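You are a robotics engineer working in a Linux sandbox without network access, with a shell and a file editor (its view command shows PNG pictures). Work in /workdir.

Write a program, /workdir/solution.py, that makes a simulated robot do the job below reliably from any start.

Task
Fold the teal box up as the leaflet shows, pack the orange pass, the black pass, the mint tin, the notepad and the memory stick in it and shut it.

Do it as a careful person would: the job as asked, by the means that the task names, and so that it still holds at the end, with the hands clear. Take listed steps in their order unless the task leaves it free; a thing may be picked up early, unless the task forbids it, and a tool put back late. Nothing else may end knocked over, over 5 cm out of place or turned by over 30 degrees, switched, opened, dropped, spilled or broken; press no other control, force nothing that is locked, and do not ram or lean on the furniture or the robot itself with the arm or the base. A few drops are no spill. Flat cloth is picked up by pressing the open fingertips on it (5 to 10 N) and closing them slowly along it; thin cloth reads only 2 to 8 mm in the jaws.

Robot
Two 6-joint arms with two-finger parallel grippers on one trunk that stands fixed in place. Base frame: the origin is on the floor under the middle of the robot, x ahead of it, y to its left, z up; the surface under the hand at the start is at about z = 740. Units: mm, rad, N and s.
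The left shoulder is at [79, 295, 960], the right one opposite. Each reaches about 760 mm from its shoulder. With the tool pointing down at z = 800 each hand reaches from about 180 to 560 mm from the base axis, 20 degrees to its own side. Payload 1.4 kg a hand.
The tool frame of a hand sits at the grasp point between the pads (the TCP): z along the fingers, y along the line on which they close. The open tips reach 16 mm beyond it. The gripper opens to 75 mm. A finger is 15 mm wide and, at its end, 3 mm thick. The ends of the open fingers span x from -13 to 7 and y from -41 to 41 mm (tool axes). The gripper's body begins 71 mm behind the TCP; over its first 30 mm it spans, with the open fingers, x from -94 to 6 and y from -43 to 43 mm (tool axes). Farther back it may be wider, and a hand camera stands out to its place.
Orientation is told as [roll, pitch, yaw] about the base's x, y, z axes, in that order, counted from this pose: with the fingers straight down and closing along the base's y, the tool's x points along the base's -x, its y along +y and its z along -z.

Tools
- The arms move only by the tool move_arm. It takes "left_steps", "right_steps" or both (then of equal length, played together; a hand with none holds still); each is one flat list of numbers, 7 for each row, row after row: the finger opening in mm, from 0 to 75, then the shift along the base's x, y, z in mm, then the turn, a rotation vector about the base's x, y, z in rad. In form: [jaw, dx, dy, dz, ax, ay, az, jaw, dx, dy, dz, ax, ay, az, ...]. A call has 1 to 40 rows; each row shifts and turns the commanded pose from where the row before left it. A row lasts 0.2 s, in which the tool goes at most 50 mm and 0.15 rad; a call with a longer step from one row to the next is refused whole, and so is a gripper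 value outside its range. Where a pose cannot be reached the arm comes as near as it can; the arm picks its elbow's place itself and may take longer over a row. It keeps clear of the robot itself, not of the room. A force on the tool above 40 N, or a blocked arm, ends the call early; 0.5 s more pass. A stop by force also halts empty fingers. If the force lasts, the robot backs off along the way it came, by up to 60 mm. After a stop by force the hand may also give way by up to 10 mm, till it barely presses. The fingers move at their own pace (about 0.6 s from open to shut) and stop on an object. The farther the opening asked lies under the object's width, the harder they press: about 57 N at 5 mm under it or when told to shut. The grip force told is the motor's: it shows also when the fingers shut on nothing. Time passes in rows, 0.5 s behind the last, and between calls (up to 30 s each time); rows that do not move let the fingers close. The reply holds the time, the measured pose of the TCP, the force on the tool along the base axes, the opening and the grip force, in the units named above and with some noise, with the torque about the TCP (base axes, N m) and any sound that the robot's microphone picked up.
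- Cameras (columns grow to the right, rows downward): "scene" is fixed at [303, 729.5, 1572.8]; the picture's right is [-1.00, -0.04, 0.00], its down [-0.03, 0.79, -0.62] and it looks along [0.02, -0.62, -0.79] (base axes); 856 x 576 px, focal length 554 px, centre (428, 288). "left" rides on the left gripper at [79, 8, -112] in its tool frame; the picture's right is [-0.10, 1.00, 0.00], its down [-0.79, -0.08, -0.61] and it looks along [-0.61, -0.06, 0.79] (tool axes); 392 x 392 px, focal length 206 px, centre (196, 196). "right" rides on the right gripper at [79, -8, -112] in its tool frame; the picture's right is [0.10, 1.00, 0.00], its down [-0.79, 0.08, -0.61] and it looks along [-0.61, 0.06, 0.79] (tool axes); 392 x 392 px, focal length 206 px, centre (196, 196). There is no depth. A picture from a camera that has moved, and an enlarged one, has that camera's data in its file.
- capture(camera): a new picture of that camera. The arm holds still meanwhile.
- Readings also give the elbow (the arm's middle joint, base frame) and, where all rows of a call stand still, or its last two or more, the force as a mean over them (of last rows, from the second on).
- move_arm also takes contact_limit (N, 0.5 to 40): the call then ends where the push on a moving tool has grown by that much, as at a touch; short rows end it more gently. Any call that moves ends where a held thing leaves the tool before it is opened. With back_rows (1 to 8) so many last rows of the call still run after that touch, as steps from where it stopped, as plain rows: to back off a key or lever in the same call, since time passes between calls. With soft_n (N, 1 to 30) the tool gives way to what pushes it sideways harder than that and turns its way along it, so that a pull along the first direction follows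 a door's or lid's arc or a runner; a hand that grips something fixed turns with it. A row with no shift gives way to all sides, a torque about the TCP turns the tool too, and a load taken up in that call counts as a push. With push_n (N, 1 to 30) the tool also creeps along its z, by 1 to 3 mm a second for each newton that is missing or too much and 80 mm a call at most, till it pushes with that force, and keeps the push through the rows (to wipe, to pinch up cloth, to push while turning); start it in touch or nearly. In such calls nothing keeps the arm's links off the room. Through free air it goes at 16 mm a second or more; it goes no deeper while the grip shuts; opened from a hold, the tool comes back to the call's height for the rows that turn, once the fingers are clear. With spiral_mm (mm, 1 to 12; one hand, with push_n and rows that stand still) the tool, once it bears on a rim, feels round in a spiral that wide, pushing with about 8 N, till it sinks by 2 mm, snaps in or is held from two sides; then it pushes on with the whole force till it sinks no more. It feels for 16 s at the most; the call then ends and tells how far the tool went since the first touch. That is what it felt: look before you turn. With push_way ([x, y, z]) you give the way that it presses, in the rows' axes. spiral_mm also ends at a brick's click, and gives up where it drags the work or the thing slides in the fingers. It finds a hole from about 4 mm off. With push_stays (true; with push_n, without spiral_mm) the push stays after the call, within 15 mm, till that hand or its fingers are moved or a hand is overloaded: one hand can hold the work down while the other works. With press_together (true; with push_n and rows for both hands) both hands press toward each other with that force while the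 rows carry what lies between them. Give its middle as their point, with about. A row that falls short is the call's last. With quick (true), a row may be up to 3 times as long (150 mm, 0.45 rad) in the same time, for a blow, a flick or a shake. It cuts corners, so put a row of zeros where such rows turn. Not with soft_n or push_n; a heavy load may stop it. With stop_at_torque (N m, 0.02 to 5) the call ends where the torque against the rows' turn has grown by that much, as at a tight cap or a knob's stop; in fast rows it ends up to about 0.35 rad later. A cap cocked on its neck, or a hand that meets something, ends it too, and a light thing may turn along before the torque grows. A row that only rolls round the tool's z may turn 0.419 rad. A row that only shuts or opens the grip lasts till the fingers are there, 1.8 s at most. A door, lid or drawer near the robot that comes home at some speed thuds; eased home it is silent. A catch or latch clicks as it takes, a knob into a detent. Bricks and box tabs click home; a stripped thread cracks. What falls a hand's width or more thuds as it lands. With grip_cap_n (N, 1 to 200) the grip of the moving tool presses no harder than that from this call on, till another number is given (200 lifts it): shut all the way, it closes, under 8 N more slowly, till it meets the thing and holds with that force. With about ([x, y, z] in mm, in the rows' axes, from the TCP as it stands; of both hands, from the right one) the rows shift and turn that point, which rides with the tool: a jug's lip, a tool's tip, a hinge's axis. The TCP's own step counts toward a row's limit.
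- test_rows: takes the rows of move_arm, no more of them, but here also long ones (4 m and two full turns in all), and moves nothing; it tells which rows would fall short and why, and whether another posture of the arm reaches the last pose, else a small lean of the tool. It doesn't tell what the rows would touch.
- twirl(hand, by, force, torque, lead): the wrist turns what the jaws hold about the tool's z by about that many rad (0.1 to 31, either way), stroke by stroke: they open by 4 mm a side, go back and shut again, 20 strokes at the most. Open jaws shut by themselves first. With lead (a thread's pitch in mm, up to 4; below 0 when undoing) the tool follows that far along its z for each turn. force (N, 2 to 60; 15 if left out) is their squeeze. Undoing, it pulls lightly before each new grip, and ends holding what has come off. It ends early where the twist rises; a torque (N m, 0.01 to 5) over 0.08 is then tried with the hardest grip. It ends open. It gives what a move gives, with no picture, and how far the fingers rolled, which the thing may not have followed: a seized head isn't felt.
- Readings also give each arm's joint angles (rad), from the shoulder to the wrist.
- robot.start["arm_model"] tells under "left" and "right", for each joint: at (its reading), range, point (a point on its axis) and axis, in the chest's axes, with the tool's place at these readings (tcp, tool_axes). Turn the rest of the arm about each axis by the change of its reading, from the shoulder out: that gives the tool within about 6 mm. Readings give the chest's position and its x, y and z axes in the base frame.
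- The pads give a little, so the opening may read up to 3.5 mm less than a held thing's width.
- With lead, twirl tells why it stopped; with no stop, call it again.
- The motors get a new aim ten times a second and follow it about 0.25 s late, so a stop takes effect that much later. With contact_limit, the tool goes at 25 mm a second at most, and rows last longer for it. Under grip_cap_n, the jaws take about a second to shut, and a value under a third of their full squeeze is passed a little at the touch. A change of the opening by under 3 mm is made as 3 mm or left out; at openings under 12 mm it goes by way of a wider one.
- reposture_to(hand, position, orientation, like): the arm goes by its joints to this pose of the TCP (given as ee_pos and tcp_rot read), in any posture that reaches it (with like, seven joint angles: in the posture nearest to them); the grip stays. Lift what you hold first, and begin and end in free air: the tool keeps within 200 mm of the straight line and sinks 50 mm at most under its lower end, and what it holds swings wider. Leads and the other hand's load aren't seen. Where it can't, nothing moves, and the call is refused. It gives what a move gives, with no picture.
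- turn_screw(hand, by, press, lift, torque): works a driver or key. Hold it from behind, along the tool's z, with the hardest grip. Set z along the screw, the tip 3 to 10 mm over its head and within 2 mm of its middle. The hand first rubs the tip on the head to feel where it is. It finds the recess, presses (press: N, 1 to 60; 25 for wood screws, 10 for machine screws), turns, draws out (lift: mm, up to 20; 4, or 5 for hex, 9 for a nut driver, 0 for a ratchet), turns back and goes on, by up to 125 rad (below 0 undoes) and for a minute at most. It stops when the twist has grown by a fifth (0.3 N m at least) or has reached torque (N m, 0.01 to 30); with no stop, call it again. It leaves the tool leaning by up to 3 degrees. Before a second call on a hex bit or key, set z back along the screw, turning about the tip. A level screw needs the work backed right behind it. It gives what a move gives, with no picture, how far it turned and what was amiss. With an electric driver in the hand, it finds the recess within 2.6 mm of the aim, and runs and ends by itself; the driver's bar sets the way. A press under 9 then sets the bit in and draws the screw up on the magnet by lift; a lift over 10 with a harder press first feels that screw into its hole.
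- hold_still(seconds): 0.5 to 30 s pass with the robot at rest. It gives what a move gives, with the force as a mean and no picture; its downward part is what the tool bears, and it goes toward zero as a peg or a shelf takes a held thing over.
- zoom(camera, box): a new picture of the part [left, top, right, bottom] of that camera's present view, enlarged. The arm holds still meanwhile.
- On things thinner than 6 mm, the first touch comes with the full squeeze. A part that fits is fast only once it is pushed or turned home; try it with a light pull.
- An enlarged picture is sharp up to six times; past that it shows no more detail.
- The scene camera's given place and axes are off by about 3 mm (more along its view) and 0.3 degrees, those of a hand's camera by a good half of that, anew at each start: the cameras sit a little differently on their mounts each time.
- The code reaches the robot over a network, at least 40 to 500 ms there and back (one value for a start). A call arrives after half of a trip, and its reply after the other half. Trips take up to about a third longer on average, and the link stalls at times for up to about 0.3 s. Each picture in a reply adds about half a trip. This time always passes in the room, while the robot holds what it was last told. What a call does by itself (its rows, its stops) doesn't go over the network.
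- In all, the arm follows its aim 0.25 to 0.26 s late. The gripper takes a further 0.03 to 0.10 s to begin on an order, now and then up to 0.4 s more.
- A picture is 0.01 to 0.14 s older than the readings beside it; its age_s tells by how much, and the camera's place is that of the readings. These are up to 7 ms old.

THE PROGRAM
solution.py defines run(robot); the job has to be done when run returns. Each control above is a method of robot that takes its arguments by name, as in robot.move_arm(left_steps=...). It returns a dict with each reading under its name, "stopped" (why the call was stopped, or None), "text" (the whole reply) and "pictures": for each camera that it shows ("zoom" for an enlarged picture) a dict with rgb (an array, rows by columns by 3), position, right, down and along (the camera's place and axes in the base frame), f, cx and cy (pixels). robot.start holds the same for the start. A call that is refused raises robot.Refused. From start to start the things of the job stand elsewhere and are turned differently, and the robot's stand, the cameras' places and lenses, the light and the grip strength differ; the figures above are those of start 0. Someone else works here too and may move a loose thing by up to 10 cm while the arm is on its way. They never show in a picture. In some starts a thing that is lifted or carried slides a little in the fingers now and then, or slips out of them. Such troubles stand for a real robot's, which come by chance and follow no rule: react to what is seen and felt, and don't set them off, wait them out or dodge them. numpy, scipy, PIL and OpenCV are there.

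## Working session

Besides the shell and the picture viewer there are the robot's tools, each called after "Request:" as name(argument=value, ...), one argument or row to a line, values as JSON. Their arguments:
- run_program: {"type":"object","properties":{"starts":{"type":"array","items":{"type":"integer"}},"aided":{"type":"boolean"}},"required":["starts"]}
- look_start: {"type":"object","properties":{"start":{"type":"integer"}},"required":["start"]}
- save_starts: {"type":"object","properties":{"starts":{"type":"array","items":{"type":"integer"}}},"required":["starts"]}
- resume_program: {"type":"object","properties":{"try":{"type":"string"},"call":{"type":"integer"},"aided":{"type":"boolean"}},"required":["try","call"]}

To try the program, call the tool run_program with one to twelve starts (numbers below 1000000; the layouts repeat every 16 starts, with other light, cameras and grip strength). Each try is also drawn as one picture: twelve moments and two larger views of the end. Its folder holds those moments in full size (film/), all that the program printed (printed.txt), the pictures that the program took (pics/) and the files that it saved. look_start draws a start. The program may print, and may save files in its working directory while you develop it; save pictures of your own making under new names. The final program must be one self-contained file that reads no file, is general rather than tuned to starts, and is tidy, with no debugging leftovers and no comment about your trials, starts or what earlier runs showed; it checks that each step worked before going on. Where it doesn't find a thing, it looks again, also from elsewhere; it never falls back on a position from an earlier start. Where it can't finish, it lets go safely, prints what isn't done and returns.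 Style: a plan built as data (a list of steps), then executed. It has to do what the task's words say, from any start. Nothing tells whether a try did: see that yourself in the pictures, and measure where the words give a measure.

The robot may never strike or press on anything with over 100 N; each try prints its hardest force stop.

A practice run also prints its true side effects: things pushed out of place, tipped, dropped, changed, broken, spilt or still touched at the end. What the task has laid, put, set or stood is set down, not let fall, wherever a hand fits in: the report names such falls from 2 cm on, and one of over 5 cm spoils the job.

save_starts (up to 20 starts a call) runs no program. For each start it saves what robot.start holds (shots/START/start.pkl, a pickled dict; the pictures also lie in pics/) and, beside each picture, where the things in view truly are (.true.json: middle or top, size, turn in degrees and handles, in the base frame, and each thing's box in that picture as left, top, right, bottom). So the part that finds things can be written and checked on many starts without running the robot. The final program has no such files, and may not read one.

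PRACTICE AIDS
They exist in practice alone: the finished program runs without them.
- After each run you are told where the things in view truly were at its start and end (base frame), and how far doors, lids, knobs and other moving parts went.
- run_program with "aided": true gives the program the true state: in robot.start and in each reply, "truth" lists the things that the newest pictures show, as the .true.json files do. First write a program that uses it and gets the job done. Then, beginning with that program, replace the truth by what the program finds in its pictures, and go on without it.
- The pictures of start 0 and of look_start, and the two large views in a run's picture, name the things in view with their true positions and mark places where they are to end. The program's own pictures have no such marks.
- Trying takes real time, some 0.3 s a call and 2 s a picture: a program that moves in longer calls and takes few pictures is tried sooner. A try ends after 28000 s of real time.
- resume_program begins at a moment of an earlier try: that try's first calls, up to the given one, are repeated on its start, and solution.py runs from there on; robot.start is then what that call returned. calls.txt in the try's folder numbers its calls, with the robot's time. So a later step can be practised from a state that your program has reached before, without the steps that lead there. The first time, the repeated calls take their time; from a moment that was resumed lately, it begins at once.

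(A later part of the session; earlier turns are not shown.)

View /tmp/s453.png

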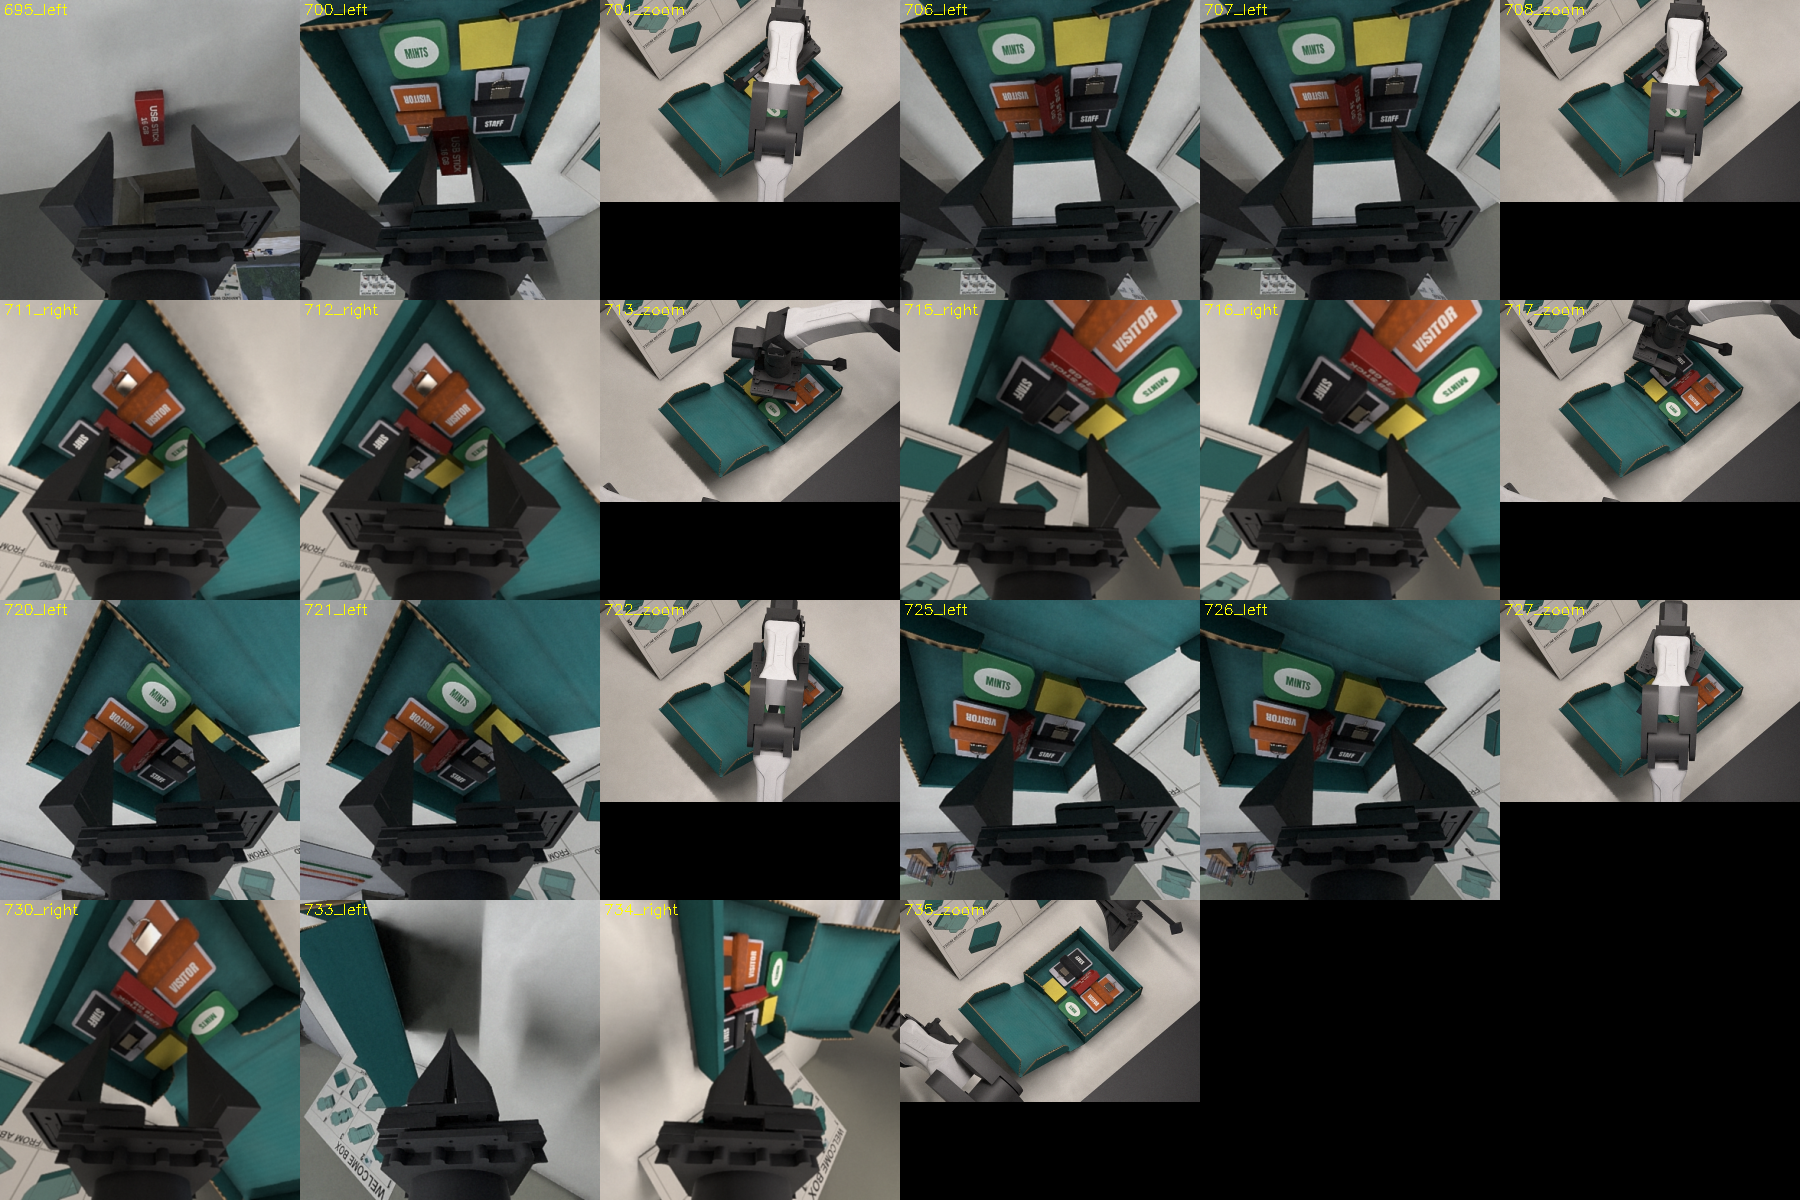

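View /tmp/s462.png

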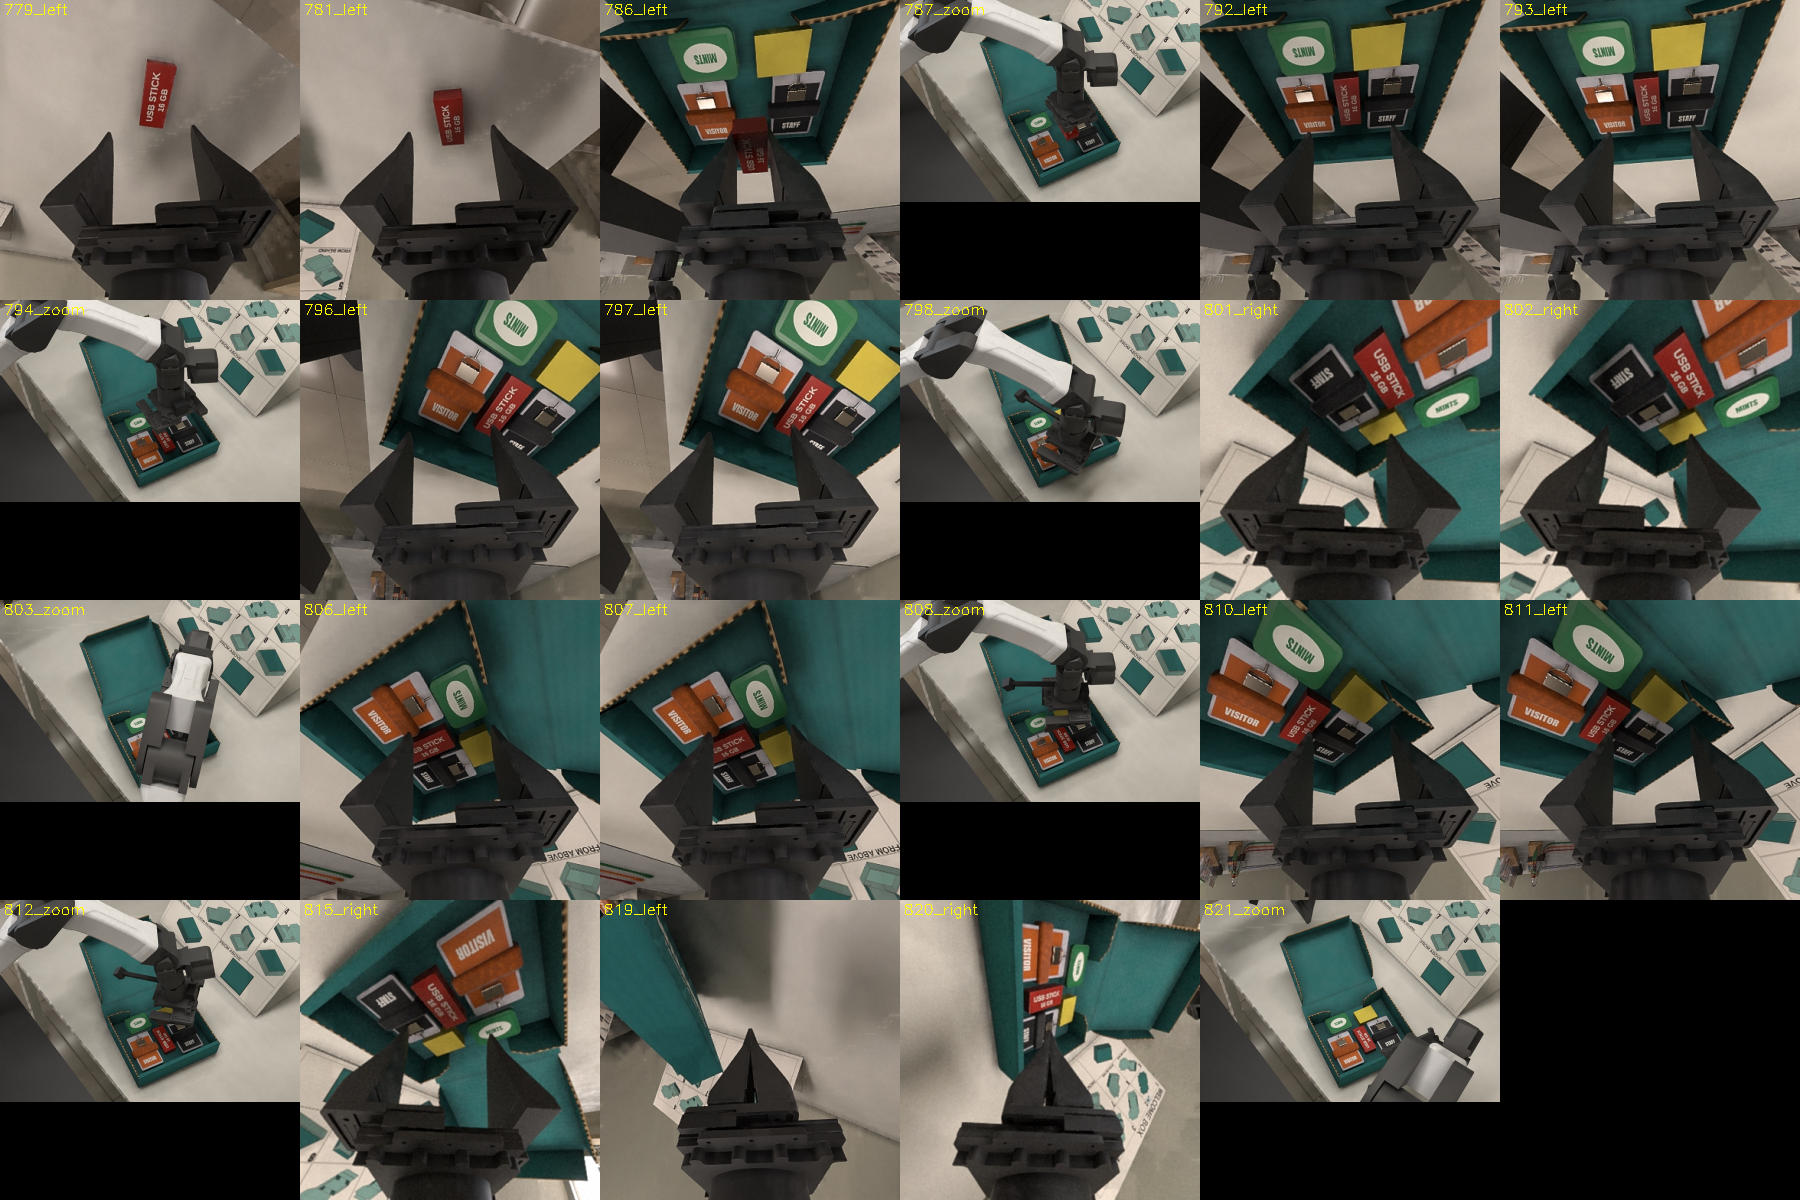

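Request:
run_program(
  starts=[458,459,460,461,463,470,478,484,474,475,476,477],
)

```text
start 458: the program ran to its end; ended at 1570 s after 784 calls; force stops 0; side effects: none; picture: runs/138_start458/film.png
truly, at the start (base frame, mm): teal box middle [425.0, 141.0, 741.0], turned 143.0 degrees; orange pass middle [414.0, -241.0, 748.0], turned -172.0 degrees; teal box inside top [424.0, 139.0, 743.0], turned 143.0 degrees; black pass middle [616.0, -221.0, 748.0], turned -101.0 degrees; mint tin middle [332.0, 510.0, 749.0], turned -69.0 degrees; notepad middle [540.0, 431.0, 749.0], turned -12.0 degrees; memory stick middle [427.0, 521.0, 749.0], turned 106.0 degrees; teal box lid middle [285.0, -43.0, 741.0], turned to -0.0 degrees (shut 90.0, open 0.0); teal box back wall middle [354.0, 47.0, 741.0], turned to -0.0 degrees (shut 90.0, open 0.0); teal box right lid wing middle [185.0, 29.0, 741.0], turned to 0.0 degrees (shut 90.0, open 0.0); teal box right back ear middle [248.0, 128.0, 741.0], turned to 0.0 degrees (shut 90.0, open 0.0); teal box lid flap middle [219.0, -129.0, 741.0], turned to 0.0 degrees (shut 90.0, open 0.0); teal box right side middle [319.0, 222.0, 741.0], turned to 0.0 degrees (shut 90.0, open 0.0); teal box left lid wing middle [381.0, -120.0, 741.0], turned to 0.0 degrees (shut 90.0, open 0.0); teal box left back ear middle [460.0, -33.0, 741.0], turned to 0.0 degrees (shut 90.0, open 0.0); teal box right front ear middle [391.0, 315.0, 741.0], turned to 0.0 degrees (shut 90.0, open 0.0)
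truly, at the end (base frame, mm): teal box middle [399.0, 92.0, 741.0], turned 171.0 degrees; teal box inside top [399.0, 90.0, 743.0], turned 171.0 degrees; green lanyard head middle [350.0, -689.0, 795.0], turned -90.0 degrees; pass sleeve middle [250.0, -761.0, 784.0], turned -90.0 degrees; teal box wall top middle [413.0, 180.0, 794.0], turned to 91.0 degrees (shut 90.0, open 0.0); long lanyard rest middle [341.0, -765.0, 765.0], turned -90.0 degrees; teal box front wall middle [413.0, 183.0, 768.0], turned to 89.5 degrees (shut 90.0, open 0.0); teal box inner wall middle [412.0, 176.0, 768.0], turned to 88.2 degrees (shut 90.0, open 0.0); teal box lid flap middle [411.0, 171.0, 771.0], turned to 87.0 degrees (shut 90.0, open 0.0); teal box right side middle [294.0, 108.0, 768.0], turned to 90.4 degrees (shut 90.0, open 0.0); teal box right lid wing middle [299.0, 104.0, 773.0], turned to 93.2 degrees (shut 90.0, open 0.0)
truly, parts that move: teal box lid turns from 90 (shut) to 0 (open) degrees: -0 at the start, -2.1 to 93.6 on the way, 92.7 at the end; teal box back wall turns from 90 (shut) to 0 (open) degrees: -0 at the start, -0.1 to 90.5 on the way, 87.7 at the end; teal box right lid wing turns from 90 (shut) to 0 (open) degrees: 0 at the start, 0 to 156.8 on the way, 93.2 at the end; teal box right back ear turns from 90 (shut) to 0 (open) degrees: 0 at the start, -74.6 to 153.3 on the way, 89.6 at the end; teal box lid flap turns from 90 (shut) to 0 (open) degrees: 0 at the start, 0 to 133 on the way, 87 at the end; teal box right side turns from 90 (shut) to 0 (open) degrees: 0 at the start, 0 to 159.7 on the way, 90.4 at the end; teal box left lid wing turns from 90 (shut) to 0 (open) degrees: 0 at the start, 0 to 160.5 on the way, 90.8 at the end; teal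 box left back ear turns from 90 (shut) to 0 (open) degrees: 0 at the start, -77.5 to 167.4 on the way, 90.2 at the end

start 459: the program ran to its end; ended at 1457 s after 726 calls; force stops 0; side effects: none; picture: runs/138_start459/film.png
truly, at the start (base frame, mm): teal box middle [326.0, -21.0, 741.0], turned 3.0 degrees; orange pass middle [248.0, -390.0, 748.0], turned -22.0 degrees; teal box inside top [326.0, -19.0, 743.0], turned 3.0 degrees; black pass middle [375.0, -315.0, 748.0], turned -23.0 degrees; mint tin middle [506.0, 480.0, 749.0], turned 124.0 degrees; notepad middle [488.0, 349.0, 749.0], turned 118.0 degrees; memory stick middle [324.0, 481.0, 749.0], turned 124.0 degrees; teal box left side middle [193.0, -26.0, 741.0], turned to 0.0 degrees (shut 90.0, open 0.0); teal box front wall middle [331.0, -139.0, 741.0], turned to -0.0 degrees (shut 90.0, open 0.0); teal box left front ear middle [198.0, -144.0, 741.0], turned to -0.0 degrees (shut 90.0, open 0.0); teal box wall top middle [332.0, -169.0, 741.0], turned to -0.0 degrees (shut 90.0, open 0.0); teal box back wall middle [321.0, 98.0, 741.0], turned to -0.0 degrees (shut 90.0, open 0.0); teal box left back ear middle [188.0, 91.0, 741.0], turned to 0.0 degrees (shut 90.0, open 0.0); teal box inner wall middle [334.0, -198.0, 741.0], turned to -0.0 degrees (shut 90.0, open 0.0); teal box right side middle [459.0, -15.0, 741.0], turned to 0.0 degrees (shut 90.0, open 0.0); teal box lid flap middle [311.0, 319.0, 741.0], turned to 0.0 degrees (shut 90.0, open 0.0)
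truly, at the end (base frame, mm): teal box inside top [400.0, -40.0, 743.0], turned -1.0 degrees; green lanyard head middle [250.0, -689.0, 795.0], turned -90.0 degrees; long lanyard rest middle [241.0, -765.0, 765.0], turned -90.0 degrees; teal box wall top middle [398.0, -130.0, 795.0], turned to 88.3 degrees (shut 90.0, open 0.0); teal box front wall middle [398.0, -133.0, 768.0], turned to 89.5 degrees (shut 90.0, open 0.0); teal box inner wall middle [398.0, -126.0, 769.0], turned to 91.0 degrees (shut 90.0, open 0.0); teal box lid flap middle [398.0, -122.0, 766.0], turned to 85.6 degrees (shut 90.0, open 0.0)
truly, parts that move: teal box left side turns from 90 (shut) to 0 (open) degrees: 0 at the start, 0 to 152 on the way, 90.4 at the end; teal box front wall turns from 90 (shut) to 0 (open) degrees: -0 at the start, -0.1 to 90.6 on the way, 89.5 at the end; teal box left front ear turns from 90 (shut) to 0 (open) degrees: -0 at the start, -39.6 to 142.7 on the way, 89.6 at the end; teal box wall top turns from 90 (shut) to 0 (open) degrees: -0 at the start, -0 to 98.3 on the way, 88.3 at the end; teal box back wall turns from 90 (shut) to 0 (open) degrees: -0 at the start, -0.1 to 87.9 on the way, 87.9 at the end; teal box left back ear turns from 90 (shut) to 0 (open) degrees: 0 at the start, -48.7 to 159.8 on the way, 91.1 at the end; teal box inner wall turns from 90 (shut) to 0 (open) degrees: -0 at the start, -1 to 109.3 on the way, 91 at the end; teal box right side turns from 90 (shut) to 0 (open) degrees: 0 at the start, 0 to 151.1 on the way, 90.4 at the end

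start 460: the program ran to its end; ended at 1730 s after 742 calls; force stops 1, the hardest at 40 N; side effects: none; picture: runs/138_start460/film.png
truly, at the start (base frame, mm): teal box middle [425.0, -112.0, 741.0], turned -9.0 degrees; orange pass middle [271.0, -417.0, 748.0], turned 86.0 degrees; teal box inside top [425.0, -110.0, 743.0], turned -9.0 degrees; black pass middle [406.0, -477.0, 748.0], turned 1.0 degrees; mint tin middle [298.0, 270.0, 749.0], turned -152.0 degrees; notepad middle [304.0, 451.0, 749.0], turned 174.0 degrees; memory stick middle [446.0, 350.0, 749.0], turned 137.0 degrees; teal box left front ear middle [275.0, -208.0, 741.0], turned to -0.0 degrees (shut 90.0, open 0.0); teal box left side middle [293.0, -92.0, 741.0], turned to 0.0 degrees (shut 90.0, open 0.0); teal box left lid wing middle [339.0, 139.0, 741.0], turned to 0.0 degrees (shut 90.0, open 0.0); teal box left back ear middle [311.0, 24.0, 741.0], turned to 0.0 degrees (shut 90.0, open 0.0); teal box front wall middle [407.0, -229.0, 741.0], turned to -0.0 degrees (shut 90.0, open 0.0); teal box wall top middle [402.0, -258.0, 741.0], turned to -0.0 degrees (shut 90.0, open 0.0); teal box inner wall middle [398.0, -287.0, 741.0], turned to -0.0 degrees (shut 90.0, open 0.0); teal box lid middle [460.0, 117.0, 741.0], turned to 0.0 degrees (shut 90.0, open 0.0); teal box back wall middle [443.0, 5.0, 741.0], turned to -0.0 degrees (shut 90.0, open 0.0)
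truly, at the end (base frame, mm): teal box wall top middle [358.0, -209.0, 794.0], turned to 90.9 degrees (shut 90.0, open 0.0); teal box front wall middle [358.0, -212.0, 768.0], turned to 89.5 degrees (shut 90.0, open 0.0); teal box inner wall middle [358.0, -205.0, 768.0], turned to 88.4 degrees (shut 90.0, open 0.0); teal box lid flap middle [358.0, -200.0, 766.0], turned to 85.4 degrees (shut 90.0, open 0.0); green lanyard head middle [300.0, -789.0, 795.0], turned -90.0 degrees; teal box left side middle [252.0, -119.0, 768.0], turned to 90.4 degrees (shut 90.0, open 0.0); teal box left lid wing middle [257.0, -115.0, 770.0], turned to 91.1 degrees (shut 90.0, open 0.0); teal box lid middle [358.0, -113.0, 791.0], turned to 94.4 degrees (shut 90.0, open 0.0); pass sleeve middle [200.0, -861.0, 784.0], turned -90.0 degrees
truly, parts that move: teal box left front ear turns from 90 (shut) to 0 (open) degrees: -0 at the start, -76.1 to 141.4 on the way, 89.6 at the end; teal box left side turns from 90 (shut) to 0 (open) degrees: 0 at the start, 0 to 160.2 on the way, 90.4 at the end; teal box left lid wing turns from 90 (shut) to 0 (open) degrees: 0 at the start, 0 to 158.5 on the way, 91.1 at the end; teal box left back ear turns from 90 (shut) to 0 (open) degrees: 0 at the start, -76 to 155.6 on the way, 90.4 at the end; teal box front wall turns from 90 (shut) to 0 (open) degrees: -0 at the start, -0.1 to 90.5 on the way, 89.5 at the end; teal box wall top turns from 90 (shut) to 0 (open) degrees: -0 at the start, -0 to 106.6 on the way, 90.9 at the end; teal box inner wall turns from 90 (shut) to 0 (open) degrees: -0 at the start, -3.5 to 104.9 on the way, 88.4 at the end; teal box lid turns from 90 (shut) to 0 (open) degrees: 0 at the start, -1.8 to 94.4 on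 the way, 94.4 at the end

start 461: the program ran to its end; ended at 1964 s after 835 calls; force stops 0; side effects: none; picture: runs/138_start461/film.png
truly, at the start (base frame, mm): teal box middle [382.0, -137.0, 741.0], turned 31.0 degrees; orange pass middle [371.0, -456.0, 748.0], turned -34.0 degrees; teal box inside top [381.0, -136.0, 743.0], turned 31.0 degrees; black pass middle [572.0, -341.0, 748.0], turned 129.0 degrees; mint tin middle [492.0, 338.0, 749.0], turned -11.0 degrees; notepad middle [458.0, 226.0, 749.0], turned -91.0 degrees; memory stick middle [537.0, 448.0, 749.0], turned -5.0 degrees; teal box left side middle [268.0, -205.0, 741.0], turned to 0.0 degrees (shut 90.0, open 0.0); teal box left back ear middle [208.0, -104.0, 741.0], turned to 0.0 degrees (shut 90.0, open 0.0); teal box back wall middle [322.0, -35.0, 741.0], turned to -0.0 degrees (shut 90.0, open 0.0); teal box left front ear middle [328.0, -306.0, 741.0], turned to -0.0 degrees (shut 90.0, open 0.0); teal box front wall middle [443.0, -239.0, 741.0], turned to -0.0 degrees (shut 90.0, open 0.0); teal box wall top middle [458.0, -264.0, 741.0], turned to -0.0 degrees (shut 90.0, open 0.0); teal box left lid wing middle [157.0, 2.0, 741.0], turned to 0.0 degrees (shut 90.0, open 0.0); teal box lid middle [264.0, 62.0, 741.0], turned to -0.0 degrees (shut 90.0, open 0.0); teal box right side middle [497.0, -69.0, 741.0], turned to 0.0 degrees (shut 90.0, open 0.0)
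truly, at the end (base frame, mm): green lanyard head middle [300.0, -789.0, 795.0], turned -90.0 degrees; teal box wall top middle [360.0, -158.0, 795.0], turned to 90.1 degrees (shut 90.0, open 0.0); teal box front wall middle [360.0, -161.0, 768.0], turned to 89.5 degrees (shut 90.0, open 0.0); teal box inner wall middle [360.0, -154.0, 768.0], turned to 89.1 degrees (shut 90.0, open 0.0); teal box lid flap middle [360.0, -149.0, 766.0], turned to 85.7 degrees (shut 90.0, open 0.0); pass sleeve middle [200.0, -861.0, 784.0], turned -90.0 degrees
truly, parts that move: teal box left side turns from 90 (shut) to 0 (open) degrees: 0 at the start, 0 to 159.8 on the way, 90.5 at the end; teal box left back ear turns from 90 (shut) to 0 (open) degrees: 0 at the start, -74.8 to 159.1 on the way, 92.7 at the end; teal box back wall turns from 90 (shut) to 0 (open) degrees: -0 at the start, -0.1 to 88.1 on the way, 88 at the end; teal box left front ear turns from 90 (shut) to 0 (open) degrees: -0 at the start, -73.1 to 139.7 on the way, 89.6 at the end; teal box front wall turns from 90 (shut) to 0 (open) degrees: -0 at the start, -0.1 to 90.6 on the way, 89.5 at the end; teal box wall top turns from 90 (shut) to 0 (open) degrees: -0 at the start, -0 to 97.9 on the way, 90.1 at the end; teal box left lid wing turns from 90 (shut) to 0 (open) degrees: 0 at the start, 0 to 154.4 on the way, 90.9 at the end; teal box lid turns from 90 (shut) to 0 (open) degrees: -0 at the start, -1.7 to 94.1 on the way, 94.1 at the end

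start 463: the program ran to its end; ended at 1464 s after 728 calls; force stops 1, the hardest at 45 N; side effects: none; picture: runs/138_start463/film.png
truly, at the start (base frame, mm): teal box middle [404.0, -71.0, 741.0], turned -7.0 degrees; orange pass middle [318.0, -452.0, 748.0], turned -157.0 degrees; teal box inside top [404.0, -69.0, 743.0], turned -7.0 degrees; black pass middle [483.0, -365.0, 748.0], turned -114.0 degrees; mint tin middle [320.0, 340.0, 749.0], turned 106.0 degrees; notepad middle [356.0, 465.0, 749.0], turned 93.0 degrees; memory stick middle [400.0, 377.0, 749.0], turned -58.0 degrees; teal box left lid wing middle [312.0, 178.0, 741.0], turned to 0.0 degrees (shut 90.0, open 0.0); teal box left back ear middle [287.0, 63.0, 741.0], turned to 0.0 degrees (shut 90.0, open 0.0); teal box lid middle [433.0, 159.0, 741.0], turned to 0.0 degrees (shut 90.0, open 0.0); teal box back wall middle [419.0, 47.0, 741.0], turned to -0.0 degrees (shut 90.0, open 0.0); teal box lid flap middle [448.0, 266.0, 741.0], turned to 0.0 degrees (shut 90.0, open 0.0); teal box left side middle [271.0, -53.0, 741.0], turned to 0.0 degrees (shut 90.0, open 0.0); teal box inner wall middle [381.0, -247.0, 741.0], turned to -0.0 degrees (shut 90.0, open 0.0); teal box right lid wing middle [556.0, 146.0, 741.0], turned to 0.0 degrees (shut 90.0, open 0.0); teal box wall top middle [384.0, -218.0, 741.0], turned to -0.0 degrees (shut 90.0, open 0.0)
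truly, at the end (base frame, mm): teal box middle [359.0, -59.0, 741.0], turned 0.0 degrees; green lanyard head middle [300.0, -789.0, 795.0], turned -90.0 degrees; teal box wall top middle [358.0, -147.0, 795.0], turned to 87.1 degrees (shut 90.0, open 0.0); teal box front wall middle [358.0, -150.0, 768.0], turned to 89.5 degrees (shut 90.0, open 0.0); teal box inner wall middle [358.0, -143.0, 769.0], turned to 92.1 degrees (shut 90.0, open 0.0); teal box lid flap middle [358.0, -139.0, 769.0], turned to 86.7 degrees (shut 90.0, open 0.0); pass sleeve middle [200.0, -861.0, 784.0], turned -90.0 degrees
truly, parts that move: teal box left lid wing turns from 90 (shut) to 0 (open) degrees: 0 at the start, 0 to 155.4 on the way, 91.4 at the end; teal box left back ear turns from 90 (shut) to 0 (open) degrees: 0 at the start, -76.3 to 157.1 on the way, 93 at the end; teal box lid turns from 90 (shut) to 0 (open) degrees: 0 at the start, -1.6 to 93.4 on the way, 93.2 at the end; teal box back wall turns from 90 (shut) to 0 (open) degrees: -0 at the start, -0.1 to 88.8 on the way, 88 at the end; teal box lid flap turns from 90 (shut) to 0 (open) degrees: 0 at the start, 0 to 136.5 on the way, 86.7 at the end; teal box left side turns from 90 (shut) to 0 (open) degrees: 0 at the start, 0 to 160.3 on the way, 90.4 at the end; teal box inner wall turns from 90 (shut) to 0 (open) degrees: -0 at the start, -2.7 to 110.9 on the way, 92.1 at the end; teal box right lid wing turns from 90 (shut) to 0 (open) degrees: 0 at the start, 0 to 157.9 on the way, 93.9 at the end

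start 470: the program ran to its end; ended at 1871 s after 813 calls; force stops 1, the hardest at 40 N; side effects: none; picture: runs/138_start470/film.png
truly, at the start (base frame, mm): teal box middle [509.0, 59.0, 741.0], turned 13.0 degrees; orange pass middle [446.0, -266.0, 748.0], turned 48.0 degrees; teal box inside top [508.0, 60.0, 743.0], turned 13.0 degrees; black pass middle [682.0, -235.0, 748.0], turned -95.0 degrees; mint tin middle [541.0, 587.0, 749.0], turned -12.0 degrees; notepad middle [449.0, 536.0, 749.0], turned -7.0 degrees; memory stick middle [704.0, 374.0, 749.0], turned 113.0 degrees; teal box left lid wing middle [336.0, 259.0, 741.0], turned to 0.0 degrees (shut 90.0, open 0.0); teal box left back ear middle [352.0, 143.0, 741.0], turned to 0.0 degrees (shut 90.0, open 0.0); teal box lid middle [456.0, 284.0, 741.0], turned to 0.0 degrees (shut 90.0, open 0.0); teal box back wall middle [482.0, 174.0, 741.0], turned to -0.0 degrees (shut 90.0, open 0.0); teal box lid flap middle [431.0, 389.0, 741.0], turned to 0.0 degrees (shut 90.0, open 0.0); teal box left side middle [379.0, 28.0, 741.0], turned to 0.0 degrees (shut 90.0, open 0.0); green lanyard head middle [450.0, -689.0, 795.0], turned -90.0 degrees; teal box right lid wing middle [575.0, 315.0, 741.0], turned to 0.0 degrees (shut 90.0, open 0.0); teal box right back ear middle [611.0, 203.0, 741.0], turned to 0.0 degrees (shut 90.0, open 0.0)
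truly, at the end (base frame, mm): teal box middle [506.0, -7.0, 741.0], turned -20.0 degrees; green lanyard head middle [450.0, -689.0, 795.0], turned -90.0 degrees; pass sleeve middle [350.0, -761.0, 784.0], turned -90.0 degrees; long lanyard rest middle [441.0, -765.0, 765.0], turned -90.0 degrees
truly, parts that move: teal box left lid wing turns from 90 (shut) to 0 (open) degrees: 0 at the start, 0 to 154.6 on the way, 89.9 at the end; teal box left back ear turns from 90 (shut) to 0 (open) degrees: 0 at the start, -76.9 to 159.1 on the way, 89.5 at the end; teal box lid turns from 90 (shut) to 0 (open) degrees: 0 at the start, -1.6 to 94.4 on the way, 94.4 at the end; teal box back wall turns from 90 (shut) to 0 (open) degrees: -0 at the start, -0.1 to 88 on the way, 87.8 at the end; teal box lid flap turns from 90 (shut) to 0 (open) degrees: 0 at the start, 0 to 138 on the way, 85.4 at the end; teal box left side turns from 90 (shut) to 0 (open) degrees: 0 at the start, 0 to 160.4 on the way, 90.4 at the end; teal box right lid wing turns from 90 (shut) to 0 (open) degrees: 0 at the start, 0 to 157.9 on the way, 94 at the end; teal box right back ear turns from 90 (shut) to 0 (open) degrees: 0 at the start, -75.4 to 168.4 on the way, 89.5 at the end

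start 478: the program ran to its end; ended at 1575 s after 774 calls; force stops 0; side effects: none; picture: runs/138_start478/film.png
truly, at the start (base frame, mm): teal box middle [454.0, 42.0, 741.0], turned -10.0 degrees; orange pass middle [347.0, -234.0, 748.0], turned 11.0 degrees; teal box inside top [454.0, 44.0, 743.0], turned -10.0 degrees; black pass middle [705.0, -250.0, 748.0], turned 34.0 degrees; mint tin middle [535.0, 450.0, 749.0], turned -5.0 degrees; notepad middle [545.0, 578.0, 749.0], turned 167.0 degrees; memory stick middle [340.0, 483.0, 749.0], turned -162.0 degrees; teal box left front ear middle [303.0, -51.0, 741.0], turned to -0.0 degrees (shut 90.0, open 0.0); teal box left side middle [323.0, 65.0, 741.0], turned to 0.0 degrees (shut 90.0, open 0.0); teal box front wall middle [434.0, -74.0, 741.0], turned to -0.0 degrees (shut 90.0, open 0.0); teal box wall top middle [428.0, -104.0, 741.0], turned to -0.0 degrees (shut 90.0, open 0.0); teal box left back ear middle [343.0, 181.0, 741.0], turned to 0.0 degrees (shut 90.0, open 0.0); teal box left lid wing middle [374.0, 295.0, 741.0], turned to 0.0 degrees (shut 90.0, open 0.0); teal box inner wall middle [423.0, -133.0, 741.0], turned to -0.0 degrees (shut 90.0, open 0.0); teal box lid middle [494.0, 270.0, 741.0], turned to 0.0 degrees (shut 90.0, open 0.0); teal box back wall middle [474.0, 159.0, 741.0], turned to -0.0 degrees (shut 90.0, open 0.0)
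truly, at the end (base frame, mm): teal box middle [413.0, 49.0, 741.0], turned -10.0 degrees; green lanyard head middle [350.0, -689.0, 795.0], turned -90.0 degrees; pass sleeve middle [250.0, -761.0, 784.0], turned -90.0 degrees; long lanyard rest middle [341.0, -765.0, 765.0], turned -90.0 degrees; teal box left back ear middle [353.0, 150.0, 768.0], turned to 89.9 degrees (shut 90.0, open 0.0); teal box back wall middle [429.0, 141.0, 768.0], turned to 87.8 degrees (shut 90.0, open 0.0)
truly, parts that move: teal box left front ear turns from 90 (shut) to 0 (open) degrees: -0 at the start, -75 to 140.8 on the way, 89.6 at the end; teal box left side turns from 90 (shut) to 0 (open) degrees: 0 at the start, 0 to 159.8 on the way, 90.6 at the end; teal box front wall turns from 90 (shut) to 0 (open) degrees: -0 at the start, -0.1 to 90.5 on the way, 89.5 at the end; teal box wall top turns from 90 (shut) to 0 (open) degrees: -0 at the start, -0 to 108.1 on the way, 92.2 at the end; teal box left back ear turns from 90 (shut) to 0 (open) degrees: 0 at the start, -74.9 to 156.2 on the way, 89.9 at the end; teal box left lid wing turns from 90 (shut) to 0 (open) degrees: 0 at the start, 0 to 157 on the way, 90.7 at the end; teal box inner wall turns from 90 (shut) to 0 (open) degrees: -0 at the start, -4.2 to 110 on the way, 87 at the end; teal box lid turns from 90 (shut) to 0 (open) degrees: 0 at the start, -1.6 to 94.4 on the way, 94.4 at the end

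start 484: the program ran to its end; ended at 1737 s after 813 calls; force stops 0; side effects: none; picture: runs/138_start484/film.png
truly, at the start (base frame, mm): teal box middle [522.0, -85.0, 741.0], turned 32.0 degrees; orange pass middle [418.0, -334.0, 748.0], turned 51.0 degrees; teal box inside top [521.0, -84.0, 743.0], turned 32.0 degrees; black pass middle [631.0, -383.0, 748.0], turned 0.0 degrees; mint tin middle [536.0, 287.0, 749.0], turned -44.0 degrees; notepad middle [651.0, 494.0, 749.0], turned -43.0 degrees; memory stick middle [446.0, 491.0, 749.0], turned 15.0 degrees; teal box left front ear middle [470.0, -255.0, 741.0], turned to -0.0 degrees (shut 90.0, open 0.0); teal box left side middle [408.0, -155.0, 741.0], turned to 0.0 degrees (shut 90.0, open 0.0); green lanyard head middle [450.0, -739.0, 795.0], turned -90.0 degrees; teal box lid flap middle [344.0, 204.0, 741.0], turned to 0.0 degrees (shut 90.0, open 0.0); teal box left back ear middle [347.0, -55.0, 741.0], turned to 0.0 degrees (shut 90.0, open 0.0); teal box inner wall middle [615.0, -236.0, 741.0], turned to -0.0 degrees (shut 90.0, open 0.0); teal box wall top middle [599.0, -211.0, 741.0], turned to -0.0 degrees (shut 90.0, open 0.0); teal box front wall middle [584.0, -186.0, 741.0], turned to -0.0 degrees (shut 90.0, open 0.0)
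truly, at the end (base frame, mm): green lanyard head middle [450.0, -739.0, 795.0], turned -90.0 degrees; pass sleeve middle [350.0, -811.0, 784.0], turned -90.0 degrees; long lanyard rest middle [441.0, -815.0, 765.0], turned -90.0 degrees
truly, parts that move: teal box left front ear turns from 90 (shut) to 0 (open) degrees: -0 at the start, -71.5 to 141.3 on the way, 89.6 at the end; teal box left side turns from 90 (shut) to 0 (open) degrees: 0 at the start, 0 to 159.5 on the way, 90.5 at the end; teal box lid flap turns from 90 (shut) to 0 (open) degrees: 0 at the start, 0 to 138.8 on the way, 85.8 at the end; teal box left back ear turns from 90 (shut) to 0 (open) degrees: 0 at the start, -74 to 154.1 on the way, 91.2 at the end; teal box inner wall turns from 90 (shut) to 0 (open) degrees: -0 at the start, -1.2 to 110.6 on the way, 89 at the end; teal box wall top turns from 90 (shut) to 0 (open) degrees: -0 at the start, -0 to 98.2 on the way, 90.2 at the end; teal box front wall turns from 90 (shut) to 0 (open) degrees: -0 at the start, -0.1 to 90.6 on the way, 89.5 at the end; teal box right lid wing turns from 90 (shut) to 0 (open) degrees: 0 at the start, 0 to 155.6 on the way, 92.6 at the end

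start 474: the program ran to its end; ended at 1555 s after 781 calls; force stops 0; side effects: none; picture: runs/138_start474/film.png
truly, at the start (base frame, mm): teal box middle [425.0, 141.0, 741.0], turned 143.0 degrees; orange pass middle [414.0, -241.0, 748.0], turned -172.0 degrees; teal box inside top [424.0, 139.0, 743.0], turned 143.0 degrees; black pass middle [616.0, -221.0, 748.0], turned -101.0 degrees; mint tin middle [332.0, 510.0, 749.0], turned -69.0 degrees; notepad middle [540.0, 431.0, 749.0], turned -12.0 degrees; memory stick middle [427.0, 521.0, 749.0], turned 106.0 degrees; teal box right front ear middle [391.0, 315.0, 741.0], turned to 0.0 degrees (shut 90.0, open 0.0); teal box right side middle [319.0, 222.0, 741.0], turned to 0.0 degrees (shut 90.0, open 0.0); teal box front wall middle [497.0, 235.0, 741.0], turned to -0.0 degrees (shut 90.0, open 0.0); teal box right back ear middle [248.0, 128.0, 741.0], turned to 0.0 degrees (shut 90.0, open 0.0); teal box wall top middle [515.0, 259.0, 741.0], turned to -0.0 degrees (shut 90.0, open 0.0); teal box inner wall middle [533.0, 282.0, 741.0], turned to -0.0 degrees (shut 90.0, open 0.0); teal box lid flap middle [219.0, -129.0, 741.0], turned to 0.0 degrees (shut 90.0, open 0.0); teal box left lid wing middle [381.0, -120.0, 741.0], turned to 0.0 degrees (shut 90.0, open 0.0); teal box back wall middle [354.0, 47.0, 741.0], turned to -0.0 degrees (shut 90.0, open 0.0)
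truly, at the end (base frame, mm): green lanyard head middle [350.0, -689.0, 795.0], turned -90.0 degrees; pass sleeve middle [250.0, -761.0, 784.0], turned -90.0 degrees; long lanyard rest middle [341.0, -765.0, 765.0], turned -90.0 degrees; teal box wall top middle [421.0, 181.0, 795.0], turned to 90.3 degrees (shut 90.0, open 0.0); teal box front wall middle [422.0, 185.0, 768.0], turned to 89.5 degrees (shut 90.0, open 0.0); teal box lid flap middle [420.0, 173.0, 775.0], turned to 88.0 degrees (shut 90.0, open 0.0); teal box inner wall middle [420.0, 178.0, 768.0], turned to 88.9 degrees (shut 90.0, open 0.0); teal box right side middle [301.0, 113.0, 768.0], turned to 90.8 degrees (shut 90.0, open 0.0); teal box right lid wing middle [304.0, 109.0, 775.0], turned to 90.6 degrees (shut 90.0, open 0.0)
truly, parts that move: teal box right front ear turns from 90 (shut) to 0 (open) degrees: 0 at the start, -72.9 to 137.7 on the way, 89.6 at the end; teal box right side turns from 90 (shut) to 0 (open) degrees: 0 at the start, 0 to 159.5 on the way, 90.8 at the end; teal box front wall turns from 90 (shut) to 0 (open) degrees: -0 at the start, -0.1 to 90.5 on the way, 89.5 at the end; teal box right back ear turns from 90 (shut) to 0 (open) degrees: 0 at the start, -73.9 to 154.5 on the way, 90 at the end; teal box wall top turns from 90 (shut) to 0 (open) degrees: -0 at the start, -0 to 109.6 on the way, 90.3 at the end; teal box inner wall turns from 90 (shut) to 0 (open) degrees: -0 at the start, -3 to 110.2 on the way, 88.9 at the end; teal box lid flap turns from 90 (shut) to 0 (open) degrees: 0 at the start, 0 to 133.9 on the way, 88 at the end; teal box left lid wing turns from 90 (shut) to 0 (open) degrees: 0 at the start, 0 to 163.9 on the way, 90.5 at the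 end

start 475: the program ran to its end; ended at 1710 s after 715 calls; force stops 0; side effects: none; picture: runs/138_start475/film.png
truly, at the start (base frame, mm): teal box middle [326.0, -21.0, 741.0], turned 3.0 degrees; orange pass middle [248.0, -390.0, 748.0], turned -22.0 degrees; teal box inside top [326.0, -19.0, 743.0], turned 3.0 degrees; black pass middle [375.0, -315.0, 748.0], turned -23.0 degrees; mint tin middle [506.0, 480.0, 749.0], turned 124.0 degrees; notepad middle [488.0, 349.0, 749.0], turned 118.0 degrees; memory stick middle [324.0, 481.0, 749.0], turned 124.0 degrees; teal box front wall middle [331.0, -139.0, 741.0], turned to -0.0 degrees (shut 90.0, open 0.0); teal box wall top middle [332.0, -169.0, 741.0], turned to -0.0 degrees (shut 90.0, open 0.0); teal box inner wall middle [334.0, -198.0, 741.0], turned to -0.0 degrees (shut 90.0, open 0.0); teal box left front ear middle [198.0, -144.0, 741.0], turned to -0.0 degrees (shut 90.0, open 0.0); teal box left side middle [193.0, -26.0, 741.0], turned to 0.0 degrees (shut 90.0, open 0.0); teal box right front ear middle [464.0, -132.0, 741.0], turned to -0.0 degrees (shut 90.0, open 0.0); teal box lid middle [316.0, 210.0, 741.0], turned to 0.0 degrees (shut 90.0, open 0.0); teal box right side middle [459.0, -15.0, 741.0], turned to 0.0 degrees (shut 90.0, open 0.0); teal box lid flap middle [311.0, 319.0, 741.0], turned to 0.0 degrees (shut 90.0, open 0.0)
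truly, at the end (base frame, mm): teal box inside top [396.0, -36.0, 743.0], turned 2.0 degrees; green lanyard head middle [250.0, -689.0, 795.0], turned -90.0 degrees; long lanyard rest middle [241.0, -765.0, 765.0], turned -90.0 degrees; long slotted bar middle [150.0, -905.0, 750.0], turned -90.0 degrees
truly, parts that move: teal box front wall turns from 90 (shut) to 0 (open) degrees: -0 at the start, -0.1 to 90.6 on the way, 89.5 at the end; teal box wall top turns from 90 (shut) to 0 (open) degrees: -0 at the start, -0 to 107.9 on the way, 90.8 at the end; teal box inner wall turns from 90 (shut) to 0 (open) degrees: -0 at the start, -3.1 to 109.7 on the way, 88.4 at the end; teal box left front ear turns from 90 (shut) to 0 (open) degrees: -0 at the start, -40.9 to 139 on the way, 89.6 at the end; teal box left side turns from 90 (shut) to 0 (open) degrees: 0 at the start, 0 to 152.2 on the way, 91.2 at the end; teal box right front ear turns from 90 (shut) to 0 (open) degrees: -0 at the start, -46.3 to 142.4 on the way, 89.6 at the end; teal box lid turns from 90 (shut) to 0 (open) degrees: 0 at the start, -1.7 to 94.2 on the way, 94.2 at the end; teal box right side turns from 90 (shut) to 0 (open) degrees: 0 at the start, 0 to 151.3 on the way, 91.1 at the end

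start 476: the program ran to its end; ended at 1634 s after 747 calls; force stops 1, the hardest at 51 N; side effects: none; picture: runs/138_start476/film.png
truly, at the start (base frame, mm): teal box middle [425.0, -112.0, 741.0], turned -9.0 degrees; orange pass middle [271.0, -417.0, 748.0], turned 86.0 degrees; teal box inside top [425.0, -110.0, 743.0], turned -9.0 degrees; black pass middle [406.0, -477.0, 748.0], turned 1.0 degrees; mint tin middle [298.0, 270.0, 749.0], turned -152.0 degrees; notepad middle [304.0, 451.0, 749.0], turned 174.0 degrees; memory stick middle [446.0, 350.0, 749.0], turned 137.0 degrees; teal box left lid wing middle [339.0, 139.0, 741.0], turned to 0.0 degrees (shut 90.0, open 0.0); teal box left back ear middle [311.0, 24.0, 741.0], turned to 0.0 degrees (shut 90.0, open 0.0); teal box lid middle [460.0, 117.0, 741.0], turned to 0.0 degrees (shut 90.0, open 0.0); green lanyard head middle [300.0, -789.0, 795.0], turned -90.0 degrees; teal box lid flap middle [476.0, 224.0, 741.0], turned to 0.0 degrees (shut 90.0, open 0.0); teal box back wall middle [443.0, 5.0, 741.0], turned to -0.0 degrees (shut 90.0, open 0.0); teal box left side middle [293.0, -92.0, 741.0], turned to 0.0 degrees (shut 90.0, open 0.0); teal box inner wall middle [398.0, -287.0, 741.0], turned to -0.0 degrees (shut 90.0, open 0.0); teal box wall top middle [402.0, -258.0, 741.0], turned to -0.0 degrees (shut 90.0, open 0.0)
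truly, at the end (base frame, mm): teal box middle [393.0, -93.0, 741.0], turned 7.0 degrees; green lanyard head middle [300.0, -789.0, 795.0], turned -90.0 degrees; teal box wall top middle [405.0, -180.0, 794.0], turned to 92.2 degrees (shut 90.0, open 0.0); teal box front wall middle [405.0, -184.0, 768.0], turned to 89.5 degrees (shut 90.0, open 0.0); teal box inner wall middle [404.0, -177.0, 768.0], turned to 87.0 degrees (shut 90.0, open 0.0); teal box lid flap middle [404.0, -172.0, 766.0], turned to 85.4 degrees (shut 90.0, open 0.0); teal box left side middle [288.0, -106.0, 768.0], turned to 90.5 degrees (shut 90.0, open 0.0); teal box left lid wing middle [292.0, -101.0, 770.0], turned to 90.4 degrees (shut 90.0, open 0.0); pass sleeve middle [200.0, -861.0, 784.0], turned -90.0 degrees
truly, parts that move: teal box left lid wing turns from 90 (shut) to 0 (open) degrees: 0 at the start, 0 to 155.1 on the way, 90.4 at the end; teal box left back ear turns from 90 (shut) to 0 (open) degrees: 0 at the start, -78 to 157.1 on the way, 90.4 at the end; teal box lid turns from 90 (shut) to 0 (open) degrees: 0 at the start, -1.8 to 94.4 on the way, 94.4 at the end; teal box lid flap turns from 90 (shut) to 0 (open) degrees: 0 at the start, 0 to 131.7 on the way, 85.4 at the end; teal box back wall turns from 90 (shut) to 0 (open) degrees: -0 at the start, -0.1 to 87.8 on the way, 87.8 at the end; teal box left side turns from 90 (shut) to 0 (open) degrees: 0 at the start, 0 to 160.8 on the way, 90.5 at the end; teal box inner wall turns from 90 (shut) to 0 (open) degrees: -0 at the start, -3 to 109.6 on the way, 87 at the end; teal box wall top turns from 90 (shut) to 0 (open) degrees: -0 at the start, -0 to 98.9 on the way, 92.2 at the end

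start 477: the program ran to its end; ended at 1438 s after 736 calls; force stops 0; side effects: none; picture: runs/138_start477/film.png
truly, at the start (base frame, mm): teal box middle [382.0, -137.0, 741.0], turned 31.0 degrees; orange pass middle [371.0, -456.0, 748.0], turned -34.0 degrees; teal box inside top [381.0, -136.0, 743.0], turned 31.0 degrees; black pass middle [572.0, -341.0, 748.0], turned 129.0 degrees; mint tin middle [492.0, 338.0, 749.0], turned -11.0 degrees; notepad middle [458.0, 226.0, 749.0], turned -91.0 degrees; memory stick middle [537.0, 448.0, 749.0], turned -5.0 degrees; teal box left side middle [268.0, -205.0, 741.0], turned to 0.0 degrees (shut 90.0, open 0.0); teal box front wall middle [443.0, -239.0, 741.0], turned to -0.0 degrees (shut 90.0, open 0.0); teal box back wall middle [322.0, -35.0, 741.0], turned to -0.0 degrees (shut 90.0, open 0.0); teal box wall top middle [458.0, -264.0, 741.0], turned to -0.0 degrees (shut 90.0, open 0.0); teal box left front ear middle [328.0, -306.0, 741.0], turned to -0.0 degrees (shut 90.0, open 0.0); teal box left back ear middle [208.0, -104.0, 741.0], turned to 0.0 degrees (shut 90.0, open 0.0); teal box right side middle [497.0, -69.0, 741.0], turned to 0.0 degrees (shut 90.0, open 0.0); teal box inner wall middle [473.0, -289.0, 741.0], turned to -0.0 degrees (shut 90.0, open 0.0); teal box right front ear middle [557.0, -170.0, 741.0], turned to -0.0 degrees (shut 90.0, open 0.0)
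truly, at the end (base frame, mm): teal box middle [366.0, -56.0, 741.0], turned 2.0 degrees; green lanyard head middle [300.0, -789.0, 795.0], turned -90.0 degrees; teal box left front ear middle [291.0, -147.0, 768.0], turned to 89.6 degrees (shut 90.0, open 0.0); teal box wall top middle [368.0, -145.0, 795.0], turned to 90.5 degrees (shut 90.0, open 0.0); teal box front wall middle [368.0, -148.0, 768.0], turned to 89.5 degrees (shut 90.0, open 0.0); teal box inner wall middle [368.0, -141.0, 768.0], turned to 88.8 degrees (shut 90.0, open 0.0); teal box lid flap middle [368.0, -137.0, 766.0], turned to 85.9 degrees (shut 90.0, open 0.0)
truly, parts that move: teal box left side turns from 90 (shut) to 0 (open) degrees: 0 at the start, 0 to 160.2 on the way, 90.4 at the end; teal box front wall turns from 90 (shut) to 0 (open) degrees: -0 at the start, -0.1 to 90.5 on the way, 89.5 at the end; teal box back wall turns from 90 (shut) to 0 (open) degrees: -0 at the start, -0.1 to 88.3 on the way, 88.2 at the end; teal box wall top turns from 90 (shut) to 0 (open) degrees: -0 at the start, -0 to 107 on the way, 90.5 at the end; teal box left front ear turns from 90 (shut) to 0 (open) degrees: -0 at the start, -74.1 to 143.4 on the way, 89.6 at the end; teal box left back ear turns from 90 (shut) to 0 (open) degrees: 0 at the start, -76 to 154.2 on the way, 91.4 at the end; teal box right side turns from 90 (shut) to 0 (open) degrees: 0 at the start, 0 to 159.8 on the way, 90.4 at the end; teal box inner wall turns from 90 (shut) to 0 (open) degrees: -0 at the start, -0 to 109.9 on the way, 88.8 at the end
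```

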